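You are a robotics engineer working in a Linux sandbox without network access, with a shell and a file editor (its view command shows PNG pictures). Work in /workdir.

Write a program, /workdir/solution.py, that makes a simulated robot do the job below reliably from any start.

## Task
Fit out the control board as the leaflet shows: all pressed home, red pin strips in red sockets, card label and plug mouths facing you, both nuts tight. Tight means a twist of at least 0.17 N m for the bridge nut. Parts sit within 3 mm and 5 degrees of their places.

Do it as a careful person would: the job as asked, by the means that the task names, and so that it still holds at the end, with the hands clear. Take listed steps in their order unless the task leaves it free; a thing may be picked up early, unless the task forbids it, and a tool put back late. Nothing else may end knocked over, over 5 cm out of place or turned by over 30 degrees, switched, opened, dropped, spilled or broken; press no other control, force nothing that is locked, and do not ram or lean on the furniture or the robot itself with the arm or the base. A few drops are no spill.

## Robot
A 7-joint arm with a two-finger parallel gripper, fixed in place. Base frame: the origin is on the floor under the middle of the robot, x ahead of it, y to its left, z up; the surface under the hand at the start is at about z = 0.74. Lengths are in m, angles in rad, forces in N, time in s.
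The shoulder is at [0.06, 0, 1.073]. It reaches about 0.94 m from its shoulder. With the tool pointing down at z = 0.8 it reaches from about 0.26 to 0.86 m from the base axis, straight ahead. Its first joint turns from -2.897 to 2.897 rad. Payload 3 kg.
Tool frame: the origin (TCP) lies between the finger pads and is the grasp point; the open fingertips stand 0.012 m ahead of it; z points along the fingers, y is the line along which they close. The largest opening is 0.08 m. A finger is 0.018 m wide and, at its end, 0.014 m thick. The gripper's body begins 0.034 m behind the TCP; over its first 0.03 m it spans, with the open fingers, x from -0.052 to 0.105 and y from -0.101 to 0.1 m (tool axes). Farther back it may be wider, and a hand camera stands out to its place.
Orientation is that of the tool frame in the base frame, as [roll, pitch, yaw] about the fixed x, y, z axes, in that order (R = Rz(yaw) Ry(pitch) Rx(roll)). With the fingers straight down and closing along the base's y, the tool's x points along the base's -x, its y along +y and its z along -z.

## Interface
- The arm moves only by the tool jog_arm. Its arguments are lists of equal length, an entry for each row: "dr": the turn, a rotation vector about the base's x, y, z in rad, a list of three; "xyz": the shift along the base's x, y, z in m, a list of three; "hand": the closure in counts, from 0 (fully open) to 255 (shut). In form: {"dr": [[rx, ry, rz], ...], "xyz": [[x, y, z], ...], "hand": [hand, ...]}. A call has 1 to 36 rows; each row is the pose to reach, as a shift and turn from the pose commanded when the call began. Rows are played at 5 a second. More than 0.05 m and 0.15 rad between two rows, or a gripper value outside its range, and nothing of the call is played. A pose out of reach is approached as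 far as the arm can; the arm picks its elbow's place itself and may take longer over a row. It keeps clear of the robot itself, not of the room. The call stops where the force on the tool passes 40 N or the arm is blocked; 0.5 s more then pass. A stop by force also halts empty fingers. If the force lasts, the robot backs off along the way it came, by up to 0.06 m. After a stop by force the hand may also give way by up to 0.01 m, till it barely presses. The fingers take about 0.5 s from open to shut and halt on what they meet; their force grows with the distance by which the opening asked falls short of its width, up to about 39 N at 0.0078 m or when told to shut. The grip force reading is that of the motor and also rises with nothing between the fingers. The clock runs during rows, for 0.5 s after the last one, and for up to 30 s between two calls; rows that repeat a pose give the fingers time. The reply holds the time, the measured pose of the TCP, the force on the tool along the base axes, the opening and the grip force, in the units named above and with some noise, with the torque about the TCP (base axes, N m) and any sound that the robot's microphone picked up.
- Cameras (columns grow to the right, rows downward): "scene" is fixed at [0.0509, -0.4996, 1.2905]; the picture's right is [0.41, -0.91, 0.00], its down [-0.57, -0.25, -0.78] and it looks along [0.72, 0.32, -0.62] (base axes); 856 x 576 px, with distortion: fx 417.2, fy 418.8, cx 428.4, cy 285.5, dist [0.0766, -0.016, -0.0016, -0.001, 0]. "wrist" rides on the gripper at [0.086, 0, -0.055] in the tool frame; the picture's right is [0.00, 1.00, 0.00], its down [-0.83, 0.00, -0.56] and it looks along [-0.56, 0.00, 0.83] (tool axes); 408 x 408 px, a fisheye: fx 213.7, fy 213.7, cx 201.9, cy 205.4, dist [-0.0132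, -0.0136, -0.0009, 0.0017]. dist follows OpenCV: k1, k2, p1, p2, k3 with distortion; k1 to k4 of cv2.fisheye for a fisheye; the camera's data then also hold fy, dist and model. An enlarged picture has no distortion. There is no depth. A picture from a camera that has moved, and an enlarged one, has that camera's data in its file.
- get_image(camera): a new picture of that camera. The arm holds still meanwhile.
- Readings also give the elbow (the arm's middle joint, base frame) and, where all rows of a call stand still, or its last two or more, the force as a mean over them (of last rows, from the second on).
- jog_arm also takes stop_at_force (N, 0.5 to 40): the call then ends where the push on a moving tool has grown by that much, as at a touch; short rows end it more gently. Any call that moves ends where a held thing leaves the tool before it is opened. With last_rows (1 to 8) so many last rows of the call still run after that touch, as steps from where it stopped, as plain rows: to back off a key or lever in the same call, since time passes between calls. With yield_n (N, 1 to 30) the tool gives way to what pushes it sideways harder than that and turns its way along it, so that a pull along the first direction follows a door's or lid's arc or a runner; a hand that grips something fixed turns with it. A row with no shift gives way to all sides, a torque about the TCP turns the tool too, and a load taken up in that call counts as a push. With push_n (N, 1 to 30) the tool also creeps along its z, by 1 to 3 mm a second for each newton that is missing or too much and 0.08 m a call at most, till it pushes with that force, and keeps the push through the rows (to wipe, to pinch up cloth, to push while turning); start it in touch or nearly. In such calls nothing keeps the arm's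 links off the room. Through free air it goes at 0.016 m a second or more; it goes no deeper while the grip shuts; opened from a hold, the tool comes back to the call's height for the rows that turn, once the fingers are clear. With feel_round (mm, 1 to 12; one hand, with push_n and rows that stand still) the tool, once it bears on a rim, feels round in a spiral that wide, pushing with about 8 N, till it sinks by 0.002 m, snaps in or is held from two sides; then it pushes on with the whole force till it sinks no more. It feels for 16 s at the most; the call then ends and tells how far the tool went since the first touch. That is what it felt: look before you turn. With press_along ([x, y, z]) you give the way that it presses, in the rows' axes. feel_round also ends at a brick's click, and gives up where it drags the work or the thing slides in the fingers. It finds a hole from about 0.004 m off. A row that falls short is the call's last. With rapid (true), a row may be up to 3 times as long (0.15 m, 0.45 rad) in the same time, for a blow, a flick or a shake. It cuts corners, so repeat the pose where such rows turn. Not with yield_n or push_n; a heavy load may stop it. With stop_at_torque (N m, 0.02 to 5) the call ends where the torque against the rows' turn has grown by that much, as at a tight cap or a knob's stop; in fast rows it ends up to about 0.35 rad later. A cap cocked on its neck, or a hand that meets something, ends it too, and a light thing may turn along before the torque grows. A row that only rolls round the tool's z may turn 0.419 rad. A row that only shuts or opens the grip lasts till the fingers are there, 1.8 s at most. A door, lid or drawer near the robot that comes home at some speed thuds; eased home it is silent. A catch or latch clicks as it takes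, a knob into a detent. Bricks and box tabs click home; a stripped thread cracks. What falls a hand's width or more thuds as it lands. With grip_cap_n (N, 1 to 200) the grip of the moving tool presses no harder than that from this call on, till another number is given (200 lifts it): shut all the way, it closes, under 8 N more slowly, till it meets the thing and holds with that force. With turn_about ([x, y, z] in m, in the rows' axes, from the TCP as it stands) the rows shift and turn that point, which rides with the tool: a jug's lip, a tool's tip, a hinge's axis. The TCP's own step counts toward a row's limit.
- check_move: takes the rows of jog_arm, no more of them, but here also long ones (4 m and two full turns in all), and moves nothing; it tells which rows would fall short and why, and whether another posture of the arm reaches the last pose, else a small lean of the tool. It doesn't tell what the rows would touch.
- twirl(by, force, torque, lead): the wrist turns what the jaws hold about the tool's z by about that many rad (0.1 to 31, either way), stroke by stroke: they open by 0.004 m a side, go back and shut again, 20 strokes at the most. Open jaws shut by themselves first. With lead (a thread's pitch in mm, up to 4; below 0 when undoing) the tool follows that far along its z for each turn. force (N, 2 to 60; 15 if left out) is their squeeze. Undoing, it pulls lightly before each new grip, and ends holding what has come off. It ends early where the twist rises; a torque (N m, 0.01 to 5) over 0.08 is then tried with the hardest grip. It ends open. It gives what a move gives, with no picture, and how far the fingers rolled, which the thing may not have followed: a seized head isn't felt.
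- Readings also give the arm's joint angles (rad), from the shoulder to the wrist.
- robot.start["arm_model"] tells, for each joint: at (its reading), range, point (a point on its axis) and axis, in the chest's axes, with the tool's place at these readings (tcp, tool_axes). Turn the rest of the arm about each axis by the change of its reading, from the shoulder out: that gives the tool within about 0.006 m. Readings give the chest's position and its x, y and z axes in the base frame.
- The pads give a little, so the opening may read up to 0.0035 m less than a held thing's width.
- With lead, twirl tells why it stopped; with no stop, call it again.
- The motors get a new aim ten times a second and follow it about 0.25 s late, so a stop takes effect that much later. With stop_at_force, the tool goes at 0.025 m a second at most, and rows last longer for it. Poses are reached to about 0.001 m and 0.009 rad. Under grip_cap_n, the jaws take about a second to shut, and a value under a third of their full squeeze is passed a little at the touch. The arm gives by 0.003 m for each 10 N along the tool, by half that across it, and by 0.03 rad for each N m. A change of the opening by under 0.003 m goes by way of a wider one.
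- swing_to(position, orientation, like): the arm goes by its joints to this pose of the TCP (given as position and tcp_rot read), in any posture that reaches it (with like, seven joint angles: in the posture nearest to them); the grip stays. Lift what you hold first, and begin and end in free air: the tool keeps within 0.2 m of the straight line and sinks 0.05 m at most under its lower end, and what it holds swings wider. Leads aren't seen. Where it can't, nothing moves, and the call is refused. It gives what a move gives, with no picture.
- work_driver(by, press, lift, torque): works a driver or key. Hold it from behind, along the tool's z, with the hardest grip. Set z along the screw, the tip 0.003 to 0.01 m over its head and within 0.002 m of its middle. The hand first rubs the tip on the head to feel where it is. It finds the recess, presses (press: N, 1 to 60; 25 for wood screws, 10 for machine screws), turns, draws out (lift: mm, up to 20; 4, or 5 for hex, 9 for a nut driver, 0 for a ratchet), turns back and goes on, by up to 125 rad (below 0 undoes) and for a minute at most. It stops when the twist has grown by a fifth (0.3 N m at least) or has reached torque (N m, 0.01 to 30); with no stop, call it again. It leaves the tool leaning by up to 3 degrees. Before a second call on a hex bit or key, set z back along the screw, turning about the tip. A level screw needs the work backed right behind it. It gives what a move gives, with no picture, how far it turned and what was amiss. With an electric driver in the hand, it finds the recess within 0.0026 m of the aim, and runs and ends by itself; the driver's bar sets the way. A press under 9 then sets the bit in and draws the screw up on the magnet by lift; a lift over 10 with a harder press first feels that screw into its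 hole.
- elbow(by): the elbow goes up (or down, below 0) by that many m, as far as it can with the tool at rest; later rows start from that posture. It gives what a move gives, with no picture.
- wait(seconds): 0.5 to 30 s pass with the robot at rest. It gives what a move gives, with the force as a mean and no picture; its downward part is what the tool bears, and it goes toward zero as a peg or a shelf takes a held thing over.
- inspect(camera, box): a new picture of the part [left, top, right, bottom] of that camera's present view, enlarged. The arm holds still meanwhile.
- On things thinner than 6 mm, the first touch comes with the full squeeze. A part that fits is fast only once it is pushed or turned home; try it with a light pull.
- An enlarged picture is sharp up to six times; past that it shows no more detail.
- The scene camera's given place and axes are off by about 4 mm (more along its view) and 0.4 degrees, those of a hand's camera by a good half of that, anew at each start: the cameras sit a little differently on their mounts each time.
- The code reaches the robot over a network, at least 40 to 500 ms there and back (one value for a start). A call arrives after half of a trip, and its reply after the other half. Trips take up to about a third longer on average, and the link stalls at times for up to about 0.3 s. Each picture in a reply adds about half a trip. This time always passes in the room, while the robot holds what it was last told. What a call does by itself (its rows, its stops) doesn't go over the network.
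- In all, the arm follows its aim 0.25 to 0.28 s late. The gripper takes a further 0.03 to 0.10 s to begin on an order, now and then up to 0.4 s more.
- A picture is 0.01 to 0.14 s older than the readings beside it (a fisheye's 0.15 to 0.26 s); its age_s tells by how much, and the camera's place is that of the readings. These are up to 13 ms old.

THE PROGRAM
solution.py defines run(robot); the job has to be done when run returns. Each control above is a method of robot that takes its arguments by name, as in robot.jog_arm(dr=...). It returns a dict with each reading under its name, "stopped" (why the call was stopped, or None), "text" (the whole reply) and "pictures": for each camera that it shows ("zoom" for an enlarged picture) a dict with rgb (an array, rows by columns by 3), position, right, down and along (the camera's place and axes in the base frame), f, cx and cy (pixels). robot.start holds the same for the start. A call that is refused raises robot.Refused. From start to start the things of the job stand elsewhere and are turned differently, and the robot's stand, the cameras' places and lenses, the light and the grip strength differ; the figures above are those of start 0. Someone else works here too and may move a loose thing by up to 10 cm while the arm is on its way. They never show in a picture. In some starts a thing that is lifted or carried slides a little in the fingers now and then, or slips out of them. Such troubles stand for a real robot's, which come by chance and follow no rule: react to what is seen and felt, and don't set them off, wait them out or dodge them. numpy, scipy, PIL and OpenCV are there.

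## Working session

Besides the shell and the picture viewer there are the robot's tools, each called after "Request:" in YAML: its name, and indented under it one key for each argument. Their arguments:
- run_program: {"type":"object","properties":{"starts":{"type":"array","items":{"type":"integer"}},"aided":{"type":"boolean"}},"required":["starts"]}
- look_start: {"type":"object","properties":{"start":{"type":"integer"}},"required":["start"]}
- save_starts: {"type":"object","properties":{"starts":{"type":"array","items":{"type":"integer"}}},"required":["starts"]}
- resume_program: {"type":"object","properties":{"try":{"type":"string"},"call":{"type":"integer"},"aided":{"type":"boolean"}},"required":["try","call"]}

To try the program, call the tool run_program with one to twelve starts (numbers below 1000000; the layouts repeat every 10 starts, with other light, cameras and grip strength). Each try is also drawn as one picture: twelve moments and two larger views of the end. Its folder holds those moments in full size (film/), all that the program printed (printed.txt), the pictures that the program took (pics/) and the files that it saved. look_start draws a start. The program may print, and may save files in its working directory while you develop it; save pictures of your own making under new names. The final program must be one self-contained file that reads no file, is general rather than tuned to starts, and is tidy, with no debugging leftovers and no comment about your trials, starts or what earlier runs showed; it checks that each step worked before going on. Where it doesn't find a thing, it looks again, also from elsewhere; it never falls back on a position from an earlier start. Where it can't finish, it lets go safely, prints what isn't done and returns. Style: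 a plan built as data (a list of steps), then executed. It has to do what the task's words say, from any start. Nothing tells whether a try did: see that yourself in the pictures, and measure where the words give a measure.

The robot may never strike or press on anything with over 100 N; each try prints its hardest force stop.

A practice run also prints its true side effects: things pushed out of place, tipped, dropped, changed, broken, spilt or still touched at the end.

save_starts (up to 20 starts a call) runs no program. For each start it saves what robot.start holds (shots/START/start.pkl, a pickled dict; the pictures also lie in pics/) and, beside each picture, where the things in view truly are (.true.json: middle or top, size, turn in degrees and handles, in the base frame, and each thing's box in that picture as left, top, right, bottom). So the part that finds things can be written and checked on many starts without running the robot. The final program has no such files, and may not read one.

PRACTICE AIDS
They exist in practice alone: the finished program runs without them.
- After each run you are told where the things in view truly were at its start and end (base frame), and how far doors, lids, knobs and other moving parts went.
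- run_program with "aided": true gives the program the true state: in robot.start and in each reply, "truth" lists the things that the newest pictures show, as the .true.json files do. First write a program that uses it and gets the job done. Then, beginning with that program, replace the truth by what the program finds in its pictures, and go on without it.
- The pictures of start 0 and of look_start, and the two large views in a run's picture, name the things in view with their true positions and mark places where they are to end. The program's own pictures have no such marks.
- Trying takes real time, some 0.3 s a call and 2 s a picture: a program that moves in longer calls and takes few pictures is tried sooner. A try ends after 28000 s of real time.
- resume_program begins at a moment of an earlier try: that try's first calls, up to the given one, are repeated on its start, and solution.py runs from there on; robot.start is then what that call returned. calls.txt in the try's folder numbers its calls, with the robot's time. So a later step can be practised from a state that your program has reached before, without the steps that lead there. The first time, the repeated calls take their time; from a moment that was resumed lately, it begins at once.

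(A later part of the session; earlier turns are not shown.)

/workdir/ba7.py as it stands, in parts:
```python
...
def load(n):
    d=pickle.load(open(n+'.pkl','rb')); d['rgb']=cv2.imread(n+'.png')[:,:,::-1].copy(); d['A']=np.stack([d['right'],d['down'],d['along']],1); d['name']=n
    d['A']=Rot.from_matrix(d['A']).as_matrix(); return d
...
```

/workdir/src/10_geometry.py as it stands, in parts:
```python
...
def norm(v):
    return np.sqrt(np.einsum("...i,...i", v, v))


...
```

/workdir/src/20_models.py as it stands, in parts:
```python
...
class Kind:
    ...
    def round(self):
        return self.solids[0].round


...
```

```bash
cd /workdir; cat off.py; grep -E "MOVE.*fuse|load.*fuse" runs/031_start2*/log.txt | cut -c6-210
```

```text
"""offline helpers on the real modules"""
import glob,pickle,time,sys,os
for f in sorted(glob.glob('/workdir/src/[0-9]*.py'))+['/workdir/dev.py']: exec(compile(open(f).read(),f,'exec'))
DEV['offline']=True; DEV['file']=sys.stdout
def pickles(f):
    out=[]
    with open(f,'rb') as h:
        while True:
            try: out.append(pickle.load(h))
            except EOFError: return out
class Run:
    def __init__(s,d,which=-1):
        s.dir=d if os.path.isdir(d) else glob.glob(f'/workdir/runs/{d}*')[0]
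        s.raw=pickles(s.dir+'/views.pkl'); s.snaps=pickles(s.dir+'/worlds.pkl'); s.cache={}; s.use(which)
    def use(s,which):
        w=s.snaps[which]; s.snap=w; s.cam=Camera.__new__(Camera); vars(s.cam).update(w['camera']); s.chain=Chain(w['start'])
        W=s.world=World(); W.table,W.level=w['table'],w['level']
        mk=lambda t: Thing(NAMED[t[0]],t[1],t[2],[s.view(n) for n in t[3]])
        W.fixtures={NAMED[t[0]]:mk(t) for t in w['fixtures']}; W.loose=[mk(t) for t in w['loose']]; W.fitted=[mk(t) for t in w['fitted']]
        return W
    def view(s,n):
        if n not in s.cache:
            d=dict(s.raw[n-1]); d['rgb']=cv2.imdecode(d['png'],1); v=s.cache[n]=View(d,s.cam,d['opening']); v.n=n
        return s.cache[n]
def draw(v,items=(),k=1.0,g=0.7,crop=None,size=200):
    im=(255*(v.rgb/255.)**g).astype(np.uint8); o=np.zeros(2)
    if crop is not None:
        c=v.pixels(crop[0]); h=crop[1]*v.scale(crop[0]); k=size/(2*h); o=c-h
        im=cv2.warpAffine(im,np.array([[k,0,-k*o[0]],[0,k,-k*o[1]]]),(size,size),flags=cv2.INTER_CUBIC)
    else: im=cv2.warpAffine(im,np.array([[k,0,0],[0,k,0]],float),(int(im.shape[1]*k),int(im.shape[0]*k)),flags=cv2.INTER_CUBIC)
    for sh,T in items:
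        for u in outline(sh,T,v)[1]: cv2.circle(im,tuple(np.round((u-o)*k*16).astype(int)),9,(255,0,255),-1,cv2.LINE_AA,4)
    return im[::-1,::-1].copy()
def label(im,t):
    for i,l in enumerate(str(t).split('\n')): cv2.putText(im,l,(2,11+12*i),0,.38,(0,0,0),3); cv2.putText(im,l,(2,11+12*i),0,.38,(255,255,0),1)
    return im
def tile(ims,cols,name='/tmp/a.png'):
    ims=list(ims)
    while len(ims)%cols: ims.append(ims[0]*0)
    cv2.imwrite(name,np.vstack([np.hstack(ims[i:i+cols]) for i in range(0,len(ims),cols)])[:,:,::-1])
class Fake:
    class Refused(Exception): pass
def fake_arm(r):
    a=Arm.__new__(Arm); a.robot=Fake(); a.world=r.world; a.reading=r.snap['reading']; a.chain=r.chain; a.camera=r.cam; a.asked=.08; a.load=None; return a
031_start20/log.txt:1180.1 247.4 p167 MOVE holder red fuse (476.3 -39.1 1.5|-86.2 -0.3 -28.0) -> [ 730. -257.] [x y62 p50>y0 p-36 a18 w19.1 o29.1 c8.1]
031_start20/log.txt:1217.2 247.9 p169  load s107 e0.75 c1.00 l137 dinf [0.   0.   0.84]  TRUE red fuse d[-0.1  0.6  1. ] dyaw -180 tilt 1/0 z[25. 44.]
031_start20/log.txt:1239.1 249.6 p171 MOVE socket red fuse (730.2 -257.4 6.4|1.1 -1.1 91.1) -> [646. 101.] [y y91 p-1>y-86 p0 a207 w5.4 o15.8 c0.4]
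031_start20/log.txt:1270.7 250.0 p173  load s16 e0.88 c0.71 l21 dinf [-0.   -0.    1.31]  TRUE red fuse d[0.4 0.1 0.4] dyaw 0 tilt 1/0 z[33. 53.]
031_start20/log.txt:1312.4 259.0 p176 MOVE table blue fuse (742.6 -470.2 2.0|89.9 0.0 -101.7) -> [409. 298.] [x y-12 p-9>y-12 p-6 a33 w19.1 o29.1 c3.7]
031_start20/log.txt:1368.9 264.5 p179 MOVE table blue fuse (410.1 298.1 2.7|95.5 -0.4 -101.0) -> [391. 302.] [x y169 p-1>y-11 p-9 a38 w19.1 o29.2 c3.1]
031_start20/log.txt:1426.1 267.8 p182 MOVE holder blue fuse (390.2 301.6 1.5|87.2 -0.0 78.5) -> [ 730. -257.] [x y-12 p51>y0 p-36 a15 w19.1 o29.1 c8.5]
031_start20/log.txt:1456.3 268.2 p184  load s121 e0.90 c0.99 l132 dinf [-0.    0.    1.09]  TRUE blue fuse d[ 0.5 -0.8  0.6] dyaw -0 tilt 0/0 z[25. 44.]
031_start20/log.txt:1481.8 270.0 p186 MOVE socket blue fuse (730.5 -256.6 6.9|-1.2 2.2 -88.5) -> [648.  67.] [y y-88 p2>y-86 p0 a207 w5.4 o15.8 c0.4]
031_start20/log.txt:1509.1 270.4 p188  load s11 e0.75 c0.69 l17 dinf [-0.    0.    0.03]  TRUE blue fuse d[-0.7 -0.2  0.3] dyaw -180 tilt 1/0 z[33. 52.]
031_start20/log.txt:1550.8 280.6 p191 MOVE drag yellow fuse (715.7 -142.0 1.5|-87.2 -0.4 -128.7) -> [ 731. -127.] [x y-15 p-0>y-15 p-0 a0 w0.0 o0.0 c0.0]
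031_start20/log.txt:1586.9 284.2 p194 MOVE table yellow fuse (729.2 -125.8 1.5|-87.3 0.6 -128.9) -> [391. 301.] [x y-39 p-3>y-9 p-3 a38 w19.1 o29.2 c3.2]
031_start20/log.txt:1633.7 286.9 p197 MOVE holder yellow fuse (390.8 300.9 1.6|-87.5 -0.0 -98.3) -> [ 730. -257.] [x y-8 p52>y0 p-36 a16 w19.1 o29.1 c8.4]
031_start20/log.txt:1663.2 287.3 p199  load s118 e0.90 c0.96 l130 dinf [0.   0.   1.21]  TRUE yellow fuse d[ 0.1 -0.2  0.6] dyaw -180 tilt 0/0 z[25. 44.]
031_start20/log.txt:1688.3 288.9 p201 MOVE socket yellow fuse (729.8 -256.7 6.8|-0.2 -1.8 91.0) -> [650.  33.] [y y91 p-2>y-86 p0 a207 w5.4 o15.5 c0.4]
031_start20/log.txt:1720.1 289.3 p203  load s15 e0.95 c0.66 l21 dinf [-0.    0.    0.65]  TRUE yellow fuse d[ 0.1  0.5 -0.5] dyaw 0 tilt 2/0 z[31. 51.]
031_start21/log.txt: 913.2 202.6 p108 MOVE table red fuse (485.0 -277.0 1.4|-89.2 -1.0 61.8) -> [ 409. -300.] [x y-28 p1>y2 p3 a38 w19.1 o29.2 c3.1]
031_start21/log.txt: 968.0 208.6 p111 MOVE holder red fuse (409.8 -299.8 1.4|88.1 0.1 -87.4) -> [725. 334.] [x y3 p-34>y-180 p54 a14 w19.1 o29.1 c8.7]
031_start21/log.txt:1010.6 209.2 p113  load s16 e0.75 c0.37 l75 dinf [ 0.   -0.14 28.1 ] ADOPTED TRUE red fuse d[-0.  -0.3  0.7] dyaw 1 tilt 3/0 z[24. 44.]
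031_start21/log.txt:1122.1 233.8 p149 MOVE table red fuse (587.0 38.9 18.3|-80.9 11.9 169.8) -> [ 409. -297.] [x y80 p0>y19 p-6 a28 w19.1 o29.1 c4.2]
031_start21/log.txt:1184.5 238.0 p152 MOVE holder red fuse (409.7 -295.7 1.6|88.3 -0.6 -71.6) -> [726. 334.] [x y18 p-34>y-180 p54 a14 w19.1 o29.2 c8.7]
031_start21/log.txt:1229.2 238.6 p154  load s56 e0.97 c0.86 l72 dinf [ 0.   -0.01  3.95] ADOPTED TRUE red fuse d[ 0.  -0.2 -0.1] dyaw -0 tilt 2/0 z[25. 44.]
031_start21/log.txt:1417.2 258.8 p180 MOVE holder red fuse (413.5 -300.0 1.8|-88.0 0.4 90.0) -> [726. 334.] [x y0 p-34>y-180 p54 a17 w19.1 o29.1 c8.2]
031_start21/log.txt:1458.4 259.3 p182  load s34 e0.80 c0.83 l50 dinf [-0.    0.    3.37] ADOPTED TRUE red fuse d[-0.3 -0.1 -0.2] dyaw 180 tilt 1/0 z[24. 44.]
031_start21/log.txt:1657.8 278.3 p210 MOVE holder red fuse (413.5 -299.5 1.7|88.5 -0.4 -89.8) -> [727. 334.] [x y0 p-35>y-180 p54 a14 w19.1 o29.1 c8.6]
031_start21/log.txt:1705.0 278.7 p212  load s51 e0.93 c0.83 l71 dinf [0.   0.   2.82] ADOPTED TRUE red fuse d[ 0.5 -0.1 -0.2] dyaw -0 tilt 2/0 z[22. 42.]
031_start21/log.txt:1756.5 284.6 p214 MOVE table blue fuse (717.2 -237.2 6.0|89.8 0.1 -67.0) -> [ 409. -301.] [x y23 p0>y-7 p3 a45 w19.1 o29.1 c2.9]
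031_start21/log.txt:1814.8 289.8 p217 MOVE table blue fuse (410.2 -301.2 2.1|89.2 -0.5 -97.7) -> [ 409. -297.] [x y-8 p1>y22 p3 a45 w19.1 o29.2 c3.0]
031_start21/log.txt:1860.6 292.7 p220 MOVE holder blue fuse (408.1 -297.1 1.8|88.2 -0.2 -67.9) -> [656. 409.] [x y-158 p52>y0 p-33 a14 w19.1 o29.1 c8.8]
031_start21/log.txt:1898.1 293.1 p222  load s85 e0.76 c0.88 l114 dinf [0.   0.08 1.44]  TRUE blue fuse d[0.4 1.3 0.8] dyaw 2 tilt 3/3 z[24. 44.]
031_start21/log.txt:1923.9 294.4 p224 MOVE socket blue fuse (656.9 410.0 6.0|-0.0 -0.0 -88.7) -> [644. 117.] [y y91 p0>y88 p0 a207 w5.4 o15.4 c0.3]
031_start21/log.txt:1951.2 294.7 p226  load s19 e0.78 c0.80 l21 dinf [ 0.    0.   -0.24]  TRUE blue fuse d[ 0.3  0.4 -0.3] dyaw 180 tilt 1/0 z[32. 52.]
031_start21/log.txt:1982.5 303.2 p227 MOVE drag yellow fuse (533.1 -140.2 6.1|-89.3 0.0 -86.8) -> [ 533. -161.] [x y0 p-0>y0 p-0 a0 w0.0 o0.0 c0.0]
031_start21/log.txt:2020.5 309.4 p230 MOVE table yellow fuse (530.7 -161.2 5.3|86.1 0.5 94.6) -> [ 391. -301.] [x y5 p-1>y5 p0 a46 w19.1 o29.2 c2.9]
031_start21/log.txt:2066.3 312.5 p233 MOVE holder yellow fuse (391.1 -300.9 1.2|-87.0 0.2 -85.8) -> [ 732. -266.] [x y4 p51>y0 p-33 a13 w19.1 o29.1 c9.2]
031_start21/log.txt:2096.7 312.9 p235  load s111 e0.87 c1.00 l114 dinf [-0.   -0.01  0.18]  TRUE yellow fuse d[-0.1 -0.2  0. ] dyaw 180 tilt 3/3 z[24. 43.]
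031_start21/log.txt:2118.9 314.7 p237 MOVE socket yellow fuse (732.1 -264.7 7.1|-0.0 1.8 -88.4) -> [643.  83.] [y y-88 p8>y-92 p6 a186 w5.4 o15.4 c1.8]
031_start21/log.txt:2146.7 315.0 p239  load s11 e0.73 c0.69 l19 dinf [-0.   -0.    0.05]  TRUE yellow fuse d[ 0.2 -0.5  0.1] dyaw -180 tilt 2/0 z[33. 52.]
031_start24/log.txt:1664.8 374.0 p423 MOVE table red fuse (722.3 -90.8 1.3|-87.1 0.5 -83.7) -> [390. 301.] [z y-85 p-1>y0 p-1 a306 w18.8 o61.1 c6.6]
031_start24/log.txt:1728.6 380.6 p426 MOVE holder red fuse (388.6 299.3 2.0|87.9 -0.1 -179.8) -> [724. 333.] [x y90 p52>y0 p-36 a16 w19.1 o29.1 c8.0]
031_start24/log.txt:1765.7 381.0 p428  load s96 e0.81 c0.94 l111 dinf [0.   0.   0.59]  TRUE red fuse d[-0.  -0.7  0.2] dyaw -0 tilt 0/0 z[25. 44.]
031_start24/log.txt:1786.5 382.1 p430 MOVE socket red fuse (724.9 333.9 6.3|-1.6 -0.7 -90.9) -> [680. 140.] [y y89 p1>y90 p0 a207 w5.4 o15.9 c0.3]
031_start24/log.txt:1810.2 382.4 p432  load s24 e0.85 c0.88 l21 dinf [ 0.    0.   -0.03]  TRUE red fuse d[-0.2 -0.  -0.6] dyaw -180 tilt 1/0 z[32. 51.]
031_start24/log.txt:1849.9 388.3 p435 MOVE table blue fuse (513.3 7.0 1.8|87.4 0.3 -121.6) -> [381. 310.] [x y148 p0>y-2 p0 a48 w19.1 o29.1 c2.8]
031_start24/log.txt:1943.5 413.7 p462 MOVE table blue fuse (498.4 59.9 2.9|-97.3 0.1 58.0) -> [381. 310.] [x y148 p-2>y-2 p-12 a33 w19.1 o29.1 c3.2]
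031_start24/log.txt:2009.5 416.6 p465 MOVE holder blue fuse (381.1 310.5 1.9|-87.3 0.0 -92.6) -> [724. 333.] [x y-3 p51>y0 p-36 a16 w19.1 o29.1 c8.0]
031_start24/log.txt:2038.0 417.0 p467  load s108 e0.88 c0.97 l112 dinf [-0.    0.    0.96]  TRUE blue fuse d[-0.   0.9  0.5] dyaw 180 tilt 0/0 z[25. 44.]
031_start24/log.txt:2058.8 418.4 p469 MOVE socket blue fuse (725.4 333.9 6.2|0.3 -0.6 -90.7) -> [680. 106.] [y y89 p1>y90 p0 a207 w5.4 o15.5 c0.3]
031_start24/log.txt:2087.2 418.7 p471  load s21 e0.80 c0.84 l21 dinf [ 0.   -0.    0.34]  TRUE blue fuse d[0.4 0.4 0. ] dyaw 180 tilt 1/0 z[33. 52.]
031_start24/log.txt:2116.9 423.9 p472 MOVE holder yellow fuse (551.7 -47.4 2.1|90.1 -0.3 -33.3) -> [724. 333.] [x y-123 p51>y0 p-36 a12 w19.1 o29.1 c9.2]
031_start24/log.txt:2155.4 424.4 p474  load s107 e0.91 c0.94 l107 dinf [0.   0.05 0.91]  TRUE yellow fuse d[0.1 0.9 0.3] dyaw -0 tilt 0/3 z[25. 44.]
031_start24/log.txt:2176.2 426.3 p476 MOVE socket yellow fuse (725.5 333.9 6.7|-0.0 -0.0 -90.2) -> [680.  72.] [y y90 p0>y90 p0 a207 w5.4 o15.4 c0.3]
031_start24/log.txt:2202.2 426.7 p478  load s19 e0.73 c0.82 l21 dinf [-0.   0.   0.3]  TRUE yellow fuse d[ 0.3 -0.1  0.3] dyaw 180 tilt 0/0 z[33. 52.]
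031_start25/log.txt:1005.9 143.2 p139 MOVE table red fuse (529.7 24.5 1.6|-87.3 -0.5 -22.2) -> [441. 119.] [x y68 p0>y8 p0 a48 w19.1 o29.1 c2.9]
031_start25/log.txt:1135.3 162.8 p166 MOVE holder red fuse (440.2 119.1 1.0|-86.5 -0.1 -82.0) -> [ 731. -152.] [x y8 p50>y-0 p-36 a12 w19.1 o29.1 c8.7]
031_start25/log.txt:1167.1 163.3 p168  load s85 e0.64 c1.00 l112 dinf [-0.   -0.    1.02]  TRUE red fuse d[-0.1  0.6  0.6] dyaw -180 tilt 2/0 z[25. 45.]
031_start25/log.txt:1187.6 165.1 p170 MOVE socket red fuse (731.1 -151.4 7.0|-1.9 1.2 -88.8) -> [662. -36.] [y y-89 p1>y88 p-0 a207 w5.4 o16.0 c0.4]
031_start25/log.txt:1218.2 165.5 p172  load s27 e0.94 c0.95 l22 dinf [-0.    0.    0.93]  TRUE red fuse d[ 0.4 -0.6  0.1] dyaw 180 tilt 0/0 z[32. 51.]
031_start25/log.txt:1256.3 176.1 p175 MOVE table blue fuse (549.6 -392.2 1.6|-90.5 -0.5 0.9) -> [441. 120.] [x y91 p1>y1 p-3 a38 w19.1 o29.1 c3.1]
031_start25/log.txt:1312.6 179.5 p178 MOVE holder blue fuse (440.3 120.1 1.7|-86.0 0.4 -87.7) -> [ 731. -152.] [x y2 p50>y-0 p-36 a18 w19.1 o29.1 c7.7]
031_start25/log.txt:1344.3 179.9 p180  load s90 e0.72 c1.00 l112 dinf [-0.   -0.    0.91]  TRUE blue fuse d[-0.4  1.1  1.1] dyaw -180 tilt 1/0 z[25. 44.]
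031_start25/log.txt:1364.5 181.7 p182 MOVE socket blue fuse (731.2 -151.1 7.0|-1.2 1.2 -88.8) -> [663.  -2.] [y y-89 p1>y88 p-0 a207 w5.4 o15.8 c0.4]
031_start25/log.txt:1395.2 182.2 p184  load s21 e0.67 c0.95 l27 dinf [-0.01  0.    1.34]  TRUE blue fuse d[0.2 0.1 0.6] dyaw -180 tilt 2/0 z[33. 52.]
031_start25/log.txt:1436.5 194.3 p187 MOVE drag yellow fuse (791.5 -232.4 1.9|87.7 -0.2 -175.0) -> [ 817. -247.] [z y15 p0>y15 p0 a0 w0.0 o0.0 c0.0]
031_start25/log.txt:1476.9 202.3 p190 MOVE table yellow fuse (817.2 -250.4 1.5|88.9 0.8 -173.9) -> [455. 113.] [x y-84 p1>y-54 p3 a38 w19.1 o29.2 c3.4]
031_start25/log.txt:1534.0 205.5 p193 MOVE holder yellow fuse (455.9 112.6 1.4|88.5 -0.3 -144.0) -> [ 731. -152.] [x y126 p52>y-0 p-36 a10 w19.1 o29.1 c9.2]
031_start25/log.txt:1572.7 206.0 p195  load s75 e0.65 c0.88 l116 dinf [ 0.   -0.    0.52]  TRUE yellow fuse d[ 0.4  1.3 -0.3] dyaw 0 tilt 1/0 z[25. 44.]
031_start25/log.txt:1593.7 208.1 p197 MOVE socket yellow fuse (731.2 -150.9 6.5|-1.1 -0.8 -90.5) -> [665.  32.] [y y-90 p-1>y88 p-0 a207 w5.4 o15.8 c0.4]
031_start25/log.txt:1624.4 208.5 p199  load s15 e0.79 c0.77 l21 dinf [-0.   -0.    0.94]  TRUE yellow fuse d[0.8 0.4 0.3] dyaw -180 tilt 1/0 z[32. 51.]
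031_start26/log.txt: 908.1 173.9 p144 MOVE table red fuse (709.8 49.8 1.6|87.1 -0.5 97.7) -> [ 361. -331.] [x y8 p0>y8 p0 a47 w19.1 o29.2 c2.9]
031_start26/log.txt:1072.1 197.2 p175 MOVE holder red fuse (361.6 -330.7 1.1|-86.8 -0.8 -83.1) -> [ 700. -212.] [x y7 p51>y5 p-36 a13 w19.1 o29.2 c8.8]
031_start26/log.txt:1182.6 217.8 p206 MOVE holder red fuse (361.0 -330.9 1.7|-87.0 -0.9 -83.1) -> [ 700. -212.] [x y7 p51>y5 p-36 a15 w19.1 o29.2 c8.1]
031_start26/log.txt:1220.4 218.3 p208  load s116 e0.91 c1.00 l112 dinf [ 0.   -0.    1.27]  TRUE red fuse d[0.6 0.4 1.1] dyaw 180 tilt 1/0 z[25. 45.]
031_start26/log.txt:1245.2 220.1 p210 MOVE socket red fuse (700.4 -211.5 6.5|-0.4 1.5 -83.5) -> [430. -42.] [y y-83 p1>y4 p0 a207 w5.4 o15.5 c0.4]
031_start26/log.txt:1272.6 220.5 p212  load s18 e0.81 c0.84 l21 dinf [-0.   0.   0.1]  TRUE red fuse d[-0.6  0.3  0.7] dyaw 180 tilt 1/0 z[32. 51.]
031_start26/log.txt:1303.5 230.9 p213 MOVE drag blue fuse (767.5 -254.0 2.0|-88.6 0.2 6.4) -> [ 789. -254.] [z y0 p-0>y0 p-0 a0 w0.0 o0.0 c0.0]
031_start26/log.txt:1341.9 234.6 p216 MOVE table blue fuse (788.9 -256.4 2.2|-89.8 -0.4 6.2) -> [ 379. -329.] [x y-84 p0>y6 p3 a45 w19.1 o29.1 c2.9]
031_start26/log.txt:1395.6 239.4 p219 MOVE table blue fuse (379.5 -328.6 3.2|98.9 -0.7 -84.1) -> [ 379. -329.] [x y6 p0>y6 p12 a32 w19.1 o29.2 c3.2]
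031_start26/log.txt:1437.9 245.9 p222 MOVE table blue fuse (380.3 -328.3 1.7|-89.2 -0.1 98.2) -> [ 379. -329.] [x y8 p1>y8 p3 a41 w19.1 o29.1 c3.1]
031_start26/log.txt:1481.6 249.8 p225 MOVE holder blue fuse (378.6 -329.0 2.5|-88.9 0.2 98.8) -> [ 700. -212.] [x y-171 p50>y5 p-36 a19 w19.1 o29.1 c8.5]
031_start26/log.txt:1519.1 250.3 p227  load s117 e0.87 c0.96 l123 dinf [-0.   -0.    0.09]  TRUE blue fuse d[-0.3 -1.3 -0.3] dyaw 179 tilt 1/3 z[25. 44.]
031_start26/log.txt:1540.9 252.0 p229 MOVE socket blue fuse (699.8 -212.3 6.9|-0.0 -0.0 -85.1) -> [463. -40.] [y y-85 p-0>y4 p0 a207 w5.4 o15.4 c0.3]
031_start26/log.txt:1572.3 252.5 p231  load s14 e0.80 c0.76 l19 dinf [0.   0.   0.24]  TRUE blue fuse d[-0.3 -0.6 -0.1] dyaw 180 tilt 0/0 z[32. 51.]
031_start26/log.txt:1611.9 260.7 p234 MOVE table yellow fuse (726.3 -147.3 1.4|-86.0 -0.2 85.7) -> [ 379. -331.] [x y-4 p1>y-4 p-0 a35 w19.1 o25.1 c4.1]
031_start26/log.txt:1765.2 279.8 p265 MOVE table yellow fuse (380.0 -330.2 1.6|89.9 0.2 -93.1) -> [ 379. -331.] [x y-3 p0>y-3 p3 a38 w19.1 o29.1 c3.1]
031_start26/log.txt:1819.9 283.6 p268 MOVE table yellow fuse (379.2 -330.4 1.8|89.2 0.5 -92.1) -> [ 379. -330.] [x y-2 p1>y-2 p3 a45 w19.1 o29.1 c2.9]
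031_start26/log.txt:1860.3 286.3 p271 MOVE holder yellow fuse (378.9 -330.0 2.1|89.1 0.9 -92.4) -> [ 699. -211.] [x y178 p50>y6 p-36 a14 w19.1 o29.2 c8.9]
031_start26/log.txt:1896.9 286.7 p273  load s111 e0.90 c0.99 l107 dinf [0.   0.01 0.21]  TRUE yellow fuse d[ 0.6  0.9 -0.5] dyaw -0 tilt 1/3 z[24. 43.]
031_start26/log.txt:1918.5 287.8 p275 MOVE socket yellow fuse (698.6 -211.0 7.0|0.2 1.7 -83.8) -> [497. -38.] [y y-84 p2>y4 p0 a207 w5.4 o15.5 c0.4]
031_start26/log.txt:1948.9 288.1 p277  load s9 e0.58 c0.74 l17 dinf [-0.    0.    0.25]  TRUE yellow fuse d[-0.1 -0.1 -0. ] dyaw 180 tilt 1/0 z[34. 53.]
031_start27/log.txt:1019.4 182.0 p214 MOVE holder red fuse (686.6 -193.6 5.4|86.3 -0.3 -179.2) -> [ 731. -198.] [x y91 p50>y0 p-36 a14 w19.1 o29.1 c8.6]
031_start27/log.txt:1055.2 182.5 p216  load s127 e0.93 c1.00 l130 dinf [-0.    0.    0.85]  TRUE red fuse d[-0.2 -0.7  0.7] dyaw -0 tilt 1/0 z[24. 43.]
031_start27/log.txt:1076.5 184.7 p218 MOVE socket red fuse (731.1 -198.2 7.0|-0.0 0.0 -89.4) -> [665.  35.] [y y-89 p0>y-166 p0 a207 w5.4 o15.4 c0.3]
031_start27/log.txt:1118.3 185.2 p220  load s7 e0.80 c0.51 l21 dinf [-0.    0.   -0.24]  TRUE red fuse d[-0.1 -0.6 -0.4] dyaw 180 tilt 0/0 z[33. 52.]
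031_start27/log.txt:1148.1 192.5 p221 MOVE table blue fuse (647.9 -346.2 6.0|89.6 -0.5 -39.7) -> [ 391. -298.] [x y-130 p-0>y-10 p-3 a45 w19.1 o29.1 c2.9]
031_start27/log.txt:1212.3 197.0 p224 MOVE holder blue fuse (390.9 -299.2 1.1|-86.7 0.4 -100.1) -> [ 731. -198.] [x y-10 p51>y0 p-36 a12 w19.1 o29.1 c8.6]
031_start27/log.txt:1245.7 197.5 p226  load s113 e0.94 c1.00 l108 dinf [0.   0.   0.55]  TRUE blue fuse d[-0.4  0.5  0.7] dyaw -180 tilt 1/0 z[24. 43.]
031_start27/log.txt:1266.8 199.3 p228 MOVE socket blue fuse (731.6 -198.1 6.8|-0.0 0.0 -89.4) -> [632.  26.] [y y-89 p0>y-166 p0 a162 w5.4 o15.4 c1.1]
031_start27/log.txt:1308.4 199.8 p230  load s11 e0.89 c0.52 l23 dinf [-0.    0.   -0.87]  TRUE blue fuse d[-1.   0.3 -0.2] dyaw -180 tilt 1/0 z[30. 49.]
031_start27/log.txt:1348.0 209.6 p233 MOVE drag yellow fuse (619.0 -175.3 5.6|87.9 -1.1 68.6) -> [ 607. -219.] [z y-90 p-0>y-90 p-0 a0 w0.0 o0.0 c0.0]
031_start27/log.txt:1396.3 213.7 p236 MOVE table yellow fuse (600.5 -220.1 5.4|87.5 -0.7 76.8) -> [ 391. -298.] [x y-13 p0>y-13 p0 a43 w19.1 o29.2 c3.0]
031_start27/log.txt:1442.0 219.3 p239 MOVE holder yellow fuse (391.0 -298.4 1.5|-86.9 -0.3 -103.7) -> [ 731. -198.] [x y-14 p51>y0 p-36 a15 w19.1 o29.1 c8.1]
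031_start27/log.txt:1473.5 219.8 p241  load s116 e0.95 c0.95 l115 dinf [ 0.  -0.   0.5]  TRUE yellow fuse d[-0.2  1.3  0.7] dyaw -179 tilt 1/0 z[24. 43.]
031_start27/log.txt:1494.7 221.6 p243 MOVE socket yellow fuse (731.6 -197.8 6.8|0.2 1.5 -88.4) -> [599.  18.] [y y-88 p2>y-166 p0 a144 w5.4 o15.5 c1.5]
031_start27/log.txt:1532.7 222.1 p245  load s9 e0.83 c0.52 l23 dinf [0.   0.   0.54]  TRUE yellow fuse d[0.7 0.3 0.2] dyaw 180 tilt 1/0 z[32. 52.]
031_start28/log.txt: 747.7 144.3 p144 MOVE drag red fuse (541.7 -296.5 5.8|-87.4 -0.8 -82.4) -> [ 542. -266.] [x y0 p0>y0 p0 a0 w0.0 o0.0 c0.0]
031_start28/log.txt: 787.9 147.5 p147 MOVE table red fuse (538.8 -266.8 5.7|-87.4 -0.2 -82.1) -> [ 391. -301.] [x y8 p0>y8 p0 a49 w19.1 o29.1 c2.8]
031_start28/log.txt: 825.1 150.4 p150 MOVE holder red fuse (390.5 -301.8 1.4|-87.1 -0.8 -82.0) -> [732. 382.] [x y8 p51>y0 p-36 a14 w19.1 o29.2 c8.2]
031_start28/log.txt: 852.2 150.8 p152  load s95 e0.82 c0.91 l115 dinf [ 0.   -0.01  1.26]  TRUE red fuse d[0.6 0.8 0.3] dyaw -180 tilt 0/0 z[25. 44.]
031_start28/log.txt: 874.0 152.6 p154 MOVE socket red fuse (733.5 382.1 5.6|0.0 0.0 90.3) -> [623. 183.] [y y90 p0>y-86 p-0 a198 w5.4 o15.4 c0.5]
031_start28/log.txt: 902.3 153.0 p156  load s12 e0.81 c0.62 l21 dinf [0.   0.   0.19]  TRUE red fuse d[-0.   0.5  0.2] dyaw -0 tilt 1/0 z[32. 52.]
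031_start28/log.txt: 937.9 160.7 p159 MOVE table blue fuse (711.6 -116.1 5.6|-88.0 -0.6 61.1) -> [ 409. -300.] [x y-29 p-1>y1 p-0 a45 w19.1 o29.2 c2.9]
031_start28/log.txt: 986.4 166.0 p162 MOVE table blue fuse (409.3 -299.9 1.2|-88.5 0.2 90.4) -> [ 409. -300.] [x y0 p1>y0 p3 a38 w19.1 o29.1 c3.1]
031_start28/log.txt:1023.5 174.3 p165 MOVE table blue fuse (409.6 -300.1 1.5|89.0 0.2 -89.6) -> [ 409. -300.] [x y0 p1>y0 p3 a41 w19.1 o29.1 c3.1]
031_start28/log.txt:1063.8 181.8 p168 MOVE drag blue fuse (409.2 -300.3 1.5|-88.6 0.1 90.1) -> [ 421. -297.] [x y0 p0>y0 p0 a0 w0.0 o0.0 c0.0]
031_start28/log.txt:1092.3 185.4 p171 MOVE holder blue fuse (422.6 -296.8 1.9|89.0 0.3 -89.8) -> [732. 382.] [x y-180 p50>y0 p-36 a14 w19.1 o29.1 c8.9]
031_start28/log.txt:1126.9 186.0 p173  load s114 e0.88 c0.93 l125 dinf [-0.    0.04  0.77]  TRUE blue fuse d[-0.7  1.5 -0.3] dyaw -0 tilt 1/3 z[24. 43.]
031_start28/log.txt:1145.6 187.7 p175 MOVE socket blue fuse (733.5 382.3 5.9|-0.0 0.0 -89.6) -> [625. 149.] [y y90 p-0>y94 p0 a207 w5.4 o15.4 c0.3]
031_start28/log.txt:1172.7 188.2 p177  load s15 e0.72 c0.80 l19 dinf [ 0.   -0.    0.73]  TRUE blue fuse d[-0.1  0.4  0.4] dyaw 180 tilt 0/0 z[33. 52.]
031_start28/log.txt:1209.3 194.8 p180 MOVE table yellow fuse (770.1 116.5 1.6|-89.5 0.7 -174.0) -> [ 399. -291.] [z y6 p-1>y6 p0 a10 w18.4 o28.5 c6.5]
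031_start28/log.txt:1261.9 203.3 p183 MOVE holder yellow fuse (399.2 -291.0 1.7|88.4 -0.3 6.0) -> [732. 382.] [x y-84 p52>y0 p-36 a13 w19.1 o29.1 c8.4]
031_start28/log.txt:1297.8 203.7 p185  load s100 e0.87 c0.92 l112 dinf [ 0.   -0.    0.99]  TRUE yellow fuse d[-0.1 -0.7  0.9] dyaw 0 tilt 1/0 z[25. 44.]
031_start28/log.txt:1319.4 205.4 p187 MOVE socket yellow fuse (732.9 381.2 6.0|0.0 0.0 -90.2) -> [628. 115.] [y y90 p-0>y94 p0 a207 w5.4 o15.4 c0.3]
031_start28/log.txt:1343.5 205.8 p189  load s19 e0.81 c0.78 l21 dinf [-0.    0.    0.22]  TRUE yellow fuse d[-0.2  0.5 -0.5] dyaw 180 tilt 0/0 z[32. 51.]
031_start29/log.txt: 758.2 107.4 p111 MOVE table red fuse (862.2 -266.6 2.1|-88.6 -0.2 -156.6) -> [425.  -7.] [x y-67 p-34>y53 p-36 a11 w18.2 o29.1 c6.6]
031_start29/log.txt: 880.6 132.5 p138 MOVE holder red fuse (421.0 -13.7 1.5|87.1 -0.1 131.8) -> [705. 405.] [x y-138 p-33>y167 p54 a16 w19.1 o29.1 c8.4]
031_start29/log.txt: 920.1 132.9 p140  load s27 e0.76 c0.70 l53 dinf [-0.    0.03  4.72] ADOPTED TRUE red fuse d[-0.1  0.9 -1.1] dyaw -0 tilt 1/0 z[22. 41.]
031_start29/log.txt:1098.4 155.6 p166 MOVE holder red fuse (416.5 0.4 1.5|-87.7 -0.1 -90.9) -> [704. 405.] [x y179 p-34>y167 p54 a15 w19.1 o29.1 c8.6]
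031_start29/log.txt:1134.2 156.1 p168  load s4 e0.57 c0.40 l74 dinf [ 0.   -0.03 21.77] ADOPTED TRUE red fuse d[-0.8  1.7 -1.6] dyaw -179 tilt 2/0 z[22. 41.]
031_start29/log.txt:1250.7 176.8 p194 MOVE holder red fuse (399.1 0.4 1.9|87.7 -0.1 88.7) -> [705. 406.] [x y179 p-34>y167 p54 a16 w19.1 o29.1 c8.5]
031_start29/log.txt:1285.5 177.3 p196  load s10 e0.69 c0.44 l56 dinf [ 0.    0.06 10.93] ADOPTED TRUE red fuse d[ 0.1 -0.2 -0. ] dyaw -0 tilt 0/0 z[24. 43.]
031_start29/log.txt:1452.1 201.6 p222 MOVE table red fuse (409.4 1.0 1.8|-87.8 0.2 -91.0) -> [421.   0.] [x y-1 p1>y-1 p0 a47 w19.1 o29.1 c2.9]
031_start29/log.txt:1496.2 205.7 p225 MOVE holder red fuse (420.6 0.0 1.7|-87.1 0.2 -91.0) -> [636. 422.] [x y-1 p51>y-13 p-33 a16 w19.1 o29.1 c8.7]
031_start29/log.txt:1525.9 206.1 p227  load s118 e0.92 c1.00 l114 dinf [-0.   -0.03  0.51]  TRUE red fuse d[-0.4  1.1  0.3] dyaw 180 tilt 3/3 z[23. 42.]
031_start29/log.txt:1547.0 207.7 p229 MOVE socket red fuse (638.5 420.4 6.0|0.0 0.0 -103.4) -> [658. 138.] [y y77 p-0>y90 p-0 a207 w5.4 o15.4 c0.3]
031_start29/log.txt:1576.6 208.2 p231  load s23 e0.89 c0.89 l24 dinf [0.   0.   0.23]  TRUE red fuse d[-0.3  0.2 -0.2] dyaw 180 tilt 0/0 z[33. 53.]
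031_start29/log.txt:1607.1 223.0 p232 MOVE table blue fuse (528.0 -290.3 13.2|-111.3 0.2 -89.2) -> [421.  -0.] [x y1 p12>y1 p-12 a33 w19.1 o29.1 c3.7]
031_start29/log.txt:1667.3 226.6 p235 MOVE holder blue fuse (420.9 0.8 1.6|-86.7 -0.0 -89.3) -> [705. 406.] [x y-179 p-33>y167 p54 a15 w19.1 o29.1 c8.5]
031_start29/log.txt:1701.4 227.0 p237  load s18 e0.67 c0.61 l56 dinf [-0.000e+00 -1.000e-02  1.128e+01] ADOPTED TRUE blue fuse d[ 0.5  0.3 -0.5] dyaw 180 tilt 1/0 z[24. 44.]
031_start29/log.txt:1876.7 243.8 p263 MOVE holder blue fuse (409.6 -0.3 1.5|-87.2 0.3 -89.6) -> [705. 408.] [x y-180 p-33>y168 p54 a14 w19.1 o29.1 c8.8]
031_start29/log.txt:1909.8 244.2 p265  load s7 e0.59 c0.43 l75 dinf [-0.    0.08 29.14] ADOPTED TRUE blue fuse d[ 0.1  1.  -0.4] dyaw -180 tilt 1/0 z[24. 43.]
031_start29/log.txt:2023.0 262.7 p291 MOVE holder blue fuse (392.1 1.2 1.4|-87.4 0.2 -89.8) -> [705. 408.] [x y-180 p-33>y168 p54 a15 w19.1 o29.1 c8.6]
031_start29/log.txt:2056.3 263.1 p293  load s35 e0.68 c0.84 l74 dinf [ 0.   -0.03  6.97] ADOPTED TRUE blue fuse d[-0.6 -0.1 -0.8] dyaw 179 tilt 1/0 z[22. 41.]
031_start29/log.txt:2218.0 285.4 p319 MOVE table blue fuse (436.1 19.6 1.7|88.5 0.0 -54.7) -> [437.   5.] [x y35 p2>y35 p3 a45 w19.1 o29.1 c3.1]
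031_start29/log.txt:2265.7 297.0 p322 MOVE table blue fuse (438.4 5.8 1.9|-88.8 0.0 126.4) -> [437.   5.] [x y36 p1>y36 p3 a45 w19.1 o29.1 c3.1]
031_start29/log.txt:2313.7 309.3 p325 MOVE table blue fuse (438.5 5.4 1.7|88.7 0.7 -53.0) -> [437.   6.] [x y37 p1>y37 p3 a45 w19.1 o29.2 c3.1]
031_start29/log.txt:2361.7 314.4 p328 MOVE table blue fuse (437.4 5.4 3.5|101.4 0.0 -53.0) -> [439.   1.] [x y37 p1>y7 p15 a30 w19.1 o29.1 c3.4]
031_start29/log.txt:2406.6 321.8 p331 MOVE table blue fuse (442.0 1.9 3.1|99.6 0.4 -82.5) -> [421.  -1.] [x y-172 p1>y7 p-12 a32 w19.1 o29.2 c3.3]
031_start29/log.txt:2471.7 332.6 p334 MOVE table yellow fuse (703.7 -275.6 6.5|98.7 0.0 -82.6) -> [ 349. -369.] [x y7 p0>y7 p12 a28 w19.1 o29.1 c3.4]
031_start29/log.txt:2527.5 340.5 p337 MOVE table yellow fuse (351.2 -367.4 2.0|89.6 0.1 -84.0) -> [ 349. -369.] [x y6 p0>y6 p3 a45 w19.1 o29.1 c2.9]
031_start29/log.txt:2571.2 348.6 p340 MOVE drag yellow fuse (349.6 -368.8 1.9|89.7 0.3 -84.7) -> [ 361. -366.] [x y0 p0>y0 p0 a0 w0.0 o0.0 c0.0]
031_start29/log.txt:2602.8 354.6 p343 MOVE holder yellow fuse (368.0 -365.4 1.9|-88.9 -0.6 94.1) -> [703. 409.] [x y4 p-35>y168 p54 a16 w19.1 o29.2 c8.6]
031_start29/log.txt:2640.7 355.3 p345  load s24 e0.73 c0.66 l56 dinf [ 0.    0.02 11.14] ADOPTED TRUE yellow fuse d[-0.1 -0.3  0.3] dyaw 179 tilt 2/0 z[25. 44.]
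031_start29/log.txt:2811.6 378.1 p371 MOVE holder yellow fuse (339.9 -349.7 1.8|89.0 -0.6 -1.1) -> [704. 409.] [x y89 p-35>y168 p54 a14 w19.1 o29.2 c8.6]
031_start29/log.txt:2848.4 378.7 p373  load s13 e0.67 c0.43 l74 dinf [-0.    0.15 19.43] ADOPTED TRUE yellow fuse d[ 0.2 -1.4 -0. ] dyaw 0 tilt 2/0 z[22. 41.]
031_start29/log.txt:2957.2 401.8 p399 MOVE holder yellow fuse (340.0 -341.4 1.7|88.7 -0.5 -0.4) -> [704. 409.] [x y90 p-35>y168 p54 a15 w19.1 o29.2 c8.7]
031_start29/log.txt:2993.2 402.3 p401  load s21 e0.67 c0.66 l56 dinf [ 0.   -0.02 12.01] ADOPTED TRUE yellow fuse d[ 0.   0.1 -0.4] dyaw 0 tilt 2/0 z[25. 44.]
031_start29/log.txt:3164.6 424.1 p427 MOVE table yellow fuse (340.1 -347.7 1.4|-88.2 0.3 -180.0) -> [ 349. -370.] [x y90 p-1>y0 p-0 a40 w19.1 o29.1 c3.1]
031_start29/log.txt:3212.2 427.0 p430 MOVE holder yellow fuse (349.3 -370.2 1.9|89.2 0.5 -89.4) -> [703. 411.] [x y1 p-35>y168 p54 a15 w19.1 o29.1 c8.6]
031_start29/log.txt:3246.8 427.4 p432  load s9 e0.61 c0.50 l56 dinf [-0.   -0.08 11.75] ADOPTED TRUE yellow fuse d[-0.1 -0.3 -0.3] dyaw 0 tilt 2/0 z[23. 42.]
```

```bash
cd /workdir; cat > /tmp/calls.py <<'E'
import sys, pickle, numpy as np
from scipy.spatial.transform import Rotation
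def pickles(f):
    out=[]
    with open(f,'rb') as h:
        while True:
            try: out.append(pickle.load(h))
            except EOFError: return out
C=pickles('/workdir/runs/%s/calls.pkl'%sys.argv[1]); a,b=float(sys.argv[2]),float(sys.argv[3]); name=sys.argv[4] if len(sys.argv)>4 else None
for i,c in enumerate(C):
    if 'clock' in c and a<=c['clock']<=b:
        n,k=c['call']; o={x:y for x,y in k.items() if x not in('xyz','dr','hand','press_along','box','camera','like','orientation','position')}
        s='%d %.1f %s'%(i+1,c['clock'],n[:5])
        if 'xyz' in k: s+=' n%d d%s r%.0f h%d'%(k['xyz'][0],np.round(np.array(k['xyz'][1])*1000,1),np.degrees(np.linalg.norm(k['dr'][1])),k['hand'][1])
        s+=' '+' '.join('%s=%s'%(x[:6],y) for x,y in o.items())
        if 'position' in c: s+=' -> %s %s F%s o%.1f g%.0f'%(np.round(np.array(c['position'])*1000-[0,0,740],1),np.round(np.degrees(c['tcp_rot'])).astype(int),c.get('mean force',c['ft_force']),c['opening']*1000,c.get('gripper_force',0))
        s+=' '+str(c.get('heard') or '')+' '+str(c.get('stopped') or '')[:60]
        if name:
            for t in c.get('truth') or ():
                if name in t['name'] and np.linalg.norm(np.array(t['centre'][:2])-c['position'][:2])<float(sys.argv[5] if len(sys.argv)>5 else .06): s+=' |%s y%.0f t%.0f'%(np.round(np.array(t['centre'])*1000-[0,0,740],1),t['yaw'],t['tilt'])
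        print(s.replace('  ',' ').replace('  ',' '))
E
python /tmp/calls.py 031_start25 1030 1055 fuse; echo; python /tmp/calls.py 031_start26 590 605 blue;  echo; python /tmp/calls.py 031_start26 943 957 fuse; echo; python /tmp/calls.py 031_start26 1640 1652 fuse; echo; python /tmp/calls.py 031_start21 2515 2545 card
```

```text
497 1030.3 jog_a n7 d[ 0. 0. 18.] r0 h255 -> [534.1 35.5 43.1] [ 180 0 -112] F[-0.07, -0.05, -0.04] o18.1 g26 |[533. 32. 32.] y158 t87
498 1034.3 jog_a n15 d[-81.7 84.9 126.7] r60 h255 -> [453. 120.9 170. ] [-180 -1 -172] F[0.3, 0.6, 0.4] o18.1 g26 |[450. 121. 159.] y98 t87
499 1036.8 jog_a n9 d[ 0.  0. -126.5] r0 h255 -> [452.6 120.6 42.8] [-180 -1 -172] F[0.53, -0.15, -0.06] o18.1 g26 |[449. 120. 32.] y98 t87
500 1040.4 jog_a n14 d[ -0.1 -0.1 -28.3] r0 h255 stop_a=4 -> [452.5 120.2 14.3] [-180 -1 -172] F[-0.16, -0.13, -0.18] o18.1 g26 |[449. 120. 4.] y98 t87
501 1042.8 jog_a n8 d[0. 0. 0.] r0 h255 push_n=2 -> [452.5 120.3 12.7] [-180 -1 -172] F[0.01, -0.18, 1.62] o18.1 g26 |[449. 120. 2.] y98 t87
502 1043.7 jog_a n3 d[0. 0. 0.] r0 h175 -> [452.1 120.1 12.4] [ 180 -1 -172] F[-0.74, -0.34, 5.2] o32.9 g0 stopped in row 1: the force on the tool passed its limit at |[449. 120. 2.] y98 t87
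503 1045.1 jog_a n3 d[0. 0. 0.] r0 h175 -> [452.2 120.2 12.4] [ 180 -1 -172] F[0.15, 0.04, 0.04] o24.8 g0 |[449. 120. 2.] y98 t87
504 1047.6 jog_a n9 d[0. 0. 9.] r0 h175 stop_a=2.5 -> [452.4 120.3 21.8] [ 180 -1 -172] F[-0.1, 0.09, 0.14] o24.8 g0 |[449. 120. 2.] y98 t87
505 1049.7 jog_a n6 d[ 0. 0. 12.] r0 h175 -> [452.3 120.5 33.5] [ 180 -1 -172] F[-0.2, 0.03, 0.01] o24.8 g0 |[449. 120. 2.] y98 t87
506 1051.6 jog_a n5 d[-0. -0.4 16.3] r8 h175 -> [451.7 120.1 49.7] [ 180 -1 -180] F[0.3, -0.2, -0.7] o24.8 g0 |[449. 120. 2.] y98 t87
507 1053.0 jog_a n3 d[ 0. 0. -6.5] r0 h175 -> [451.3 119.6 43.5] [ 180 -1 -180] F[0.09, 0.2, 0.0] o24.8 g0 |[449. 120. 2.] y98 t87
508 1054.9 jog_a n6 d[ 0. 0. 12.] r0 h175 -> [452.9 119.5 55.5] [ 180 -1 -180] F[0.07, 0.3, -0.19] o24.8 g0 |[449. 120. 2.] y98 t87

275 591.3 swing -> [ 371. -329.8 170.2] [ 179 -44 -180] F[1.0, -0.8, 0.3] o14.8 g35 |[ 368. -330. 168.] y1 t1
276 592.7 jog_a n3 d[ 0.3 -0.2 1.8] r0 h255 -> [ 372.3 -330. 171.7] [-180 -44 180] F[-0.17, 0.02, 0.07] o14.8 g35 |[ 370. -330. 169.] y1 t1
277 595.3 jog_a n9 d[ -1.  0. -125.2] r0 h255 -> [ 369.8 -330.5 46.5] [ 179 -44 -179] F[0.12, 0.12, -0.34] o14.8 g35 |[ 367. -331. 44.] y1 t1
278 598.9 jog_a n14 d[ 0.7 0.3 -28.5] r0 h255 stop_a=4 -> [ 371.5 -330.2 18.3] [ 179 -44 -179] F[-0.02, 0.57, 0.19] o14.8 g36 |[ 369. -330. 16.] y1 t1
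279 601.3 jog_a n8 d[0. 0. 0.] r0 h255 push_n=2 -> [ 371.3 -330. 15.1] [ 180 -44 -180] F[-0.23, 0.18, 1.13] o14.8 g35 |[ 369. -330. 13.] y1 t1
280 602.4 jog_a n3 d[0. 0. 0.] r0 h179 -> [ 371.3 -329.6 15.4] [ 180 -44 -179] F[-0.17, 1.58, 4.56] o22.5 g0 stopped in row 1: the force on the tool passed its limit at |[ 369. -330. 11.] y1 t0
281 603.8 jog_a n3 d[0. 0. 0.] r0 h179 -> [ 371.5 -329.7 15.5] [ 180 -44 -179] F[-0.18, 0.31, 0.06] o23.4 g0 |[ 369. -330. 11.] y1 t0

440 944.1 swing -> [ 374.5 -329.6 169.9] [-180 -1 -172] F[0.1, -0.4, 0.2] o18.2 g35 |[ 370. -330. 160.] y97 t88
441 945.5 jog_a n3 d[-0.1 0.2 2.1] r0 h255 -> [ 374.5 -329.7 171.9] [-180 -1 -172] F[-0.19, -0.12, 0.07] o18.2 g35 |[ 370. -330. 162.] y97 t88
442 948.1 jog_a n9 d[-1.000e-01 3.000e-01 -1.291e+02] r0 h255 -> [ 373.9 -328.4 42.8] [-180 0 -172] F[-0.08, -0.14, 0.09] o18.2 g35 |[ 370. -329. 33.] y97 t87
443 951.8 jog_a n14 d[ 0.2 -0.5 -28.5] r0 h255 stop_a=4 -> [ 374.7 -329.4 14.9] [-180 0 -172] F[-0.2, -0.04, -0.1] o18.2 g35 |[ 370. -330. 5.] y97 t87
444 954.2 jog_a n8 d[0. 0. 0.] r0 h255 push_n=2 -> [ 374.8 -329.3 12.5] [-180 0 -172] F[-0.01, 0.0, 1.26] o18.2 g36 |[ 370. -330. 2.] y97 t87
445 955.4 jog_a n3 d[0. 0. 0.] r0 h175 -> [ 374.2 -328.8 14.8] [-180 -1 -172] F[-1.08, 1.68, 7.43] o25.0 g0 stopped in row 1: the force on the tool passed its limit at |[ 370. -330. 2.] y97 t87
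446 956.8 jog_a n3 d[0. 0. 0.] r0 h175 -> [ 374.8 -329.3 12.3] [ 180 -1 -172] F[-0.14, 0.1, 0.85] o24.8 g0 |[ 370. -330. 2.] y97 t87

775 1641.3 jog_a n16 d[-347.6 -183.4 126.7] r1 h255 -> [ 360.5 -329.1 169.6] [180 1 176] F[0.9, -0.5, 0.1] o18.4 g35 |[ 371. -329. 159.] y-93 t89
776 1643.9 jog_a n9 d[ 0.  0. -127.2] r0 h255 -> [ 361.8 -329.2 43.1] [-180 1 176] F[0.12, -0.06, -0.89] o18.4 g36 |[ 372. -330. 33.] y-93 t89
777 1647.5 jog_a n14 d[ -0.3 -0. -28.6] r0 h255 stop_a=4 -> [ 360.7 -329.3 14.1] [-180 1 176] F[0.02, 0.28, -0.33] o18.4 g35 |[ 371. -330. 4.] y-93 t89
778 1650.0 jog_a n8 d[0. 0. 0.] r0 h255 push_n=2 -> [ 360.8 -329.4 12.7] [-180 1 176] F[-0.04, 0.19, 2.05] o18.4 g35 |[ 371. -330. 2.] y-93 t89
779 1651.2 jog_a n3 d[0. 0. 0.] r0 h175 -> [ 360.5 -328.6 12.6] [-180 0 176] F[-0.4, -0.54, 3.48] o27.9 g0 stopped in row 1: the force on the tool passed its limit at |[ 371. -330. 2.] y-93 t87

1109 2520.1 jog_a n10 d[ -13.3 -235.9 77.5] r2 h210 -> [ 581.5 -265.1 168.3] [-180 -1 90] F[0.2, -0.4, -0.1] o14.1 g0 
1110 2522.6 jog_a n8 d[ 0.  0. -110.7] r0 h210 -> [ 582. -266.9 60.2] [-180 0 90] F[0.07, 0.03, -0.44] o14.1 g0 
1112 2525.0 jog_a n4 d[0. 0. 0.] r0 h210 -> [ 582. -266.9 60.2] [-180 0 90] F[-0.18, 0.19, 0.09] o14.1 g0 
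1113 2528.8 jog_a n15 d[ 0.3 0.1 -30.5] r0 h210 stop_a=4 -> [ 582.8 -266.6 28.5] [-180 0 90] F[0.16, 0.18, 0.03] o14.1 g0 
1114 2530.1 jog_a n3 d[0. 0. 0.] r0 h255 -> [ 584. -266.8 30.3] [180 0 90] F[-0.43, -0.04, 1.66] o3.9 g0 stopped in row 1: the force on the tool passed its limit at 
1115 2531.5 jog_a n3 d[0. 0. 0.] r0 h255 -> [ 583.8 -266.9 30.5] [180 0 90] F[-0.27, 0.15, 3.0] o1.5 g25 
1116 2534.4 jog_a n10 d[ 0. 0. 30.] r0 h255 -> [ 584.3 -266.9 60. ] [180 0 90] F[0.25, 0.1, -0.29] o1.5 g25 
1117 2539.0 jog_a n18 d[-114.3 -77.1 299.9] r90 h0 -> [ 468.7 -343.8 358.9] [-180 0 180] F[0.5, 0.7, 0.0] o79.6 g0 
1118 2540.3 jog_a n2 d[0. 0. 0.] r0 h0 -> [ 468.9 -343.8 358.7] [-180 0 180] F[-0.12, 0.11, -0.06] o79.6 g0 
```

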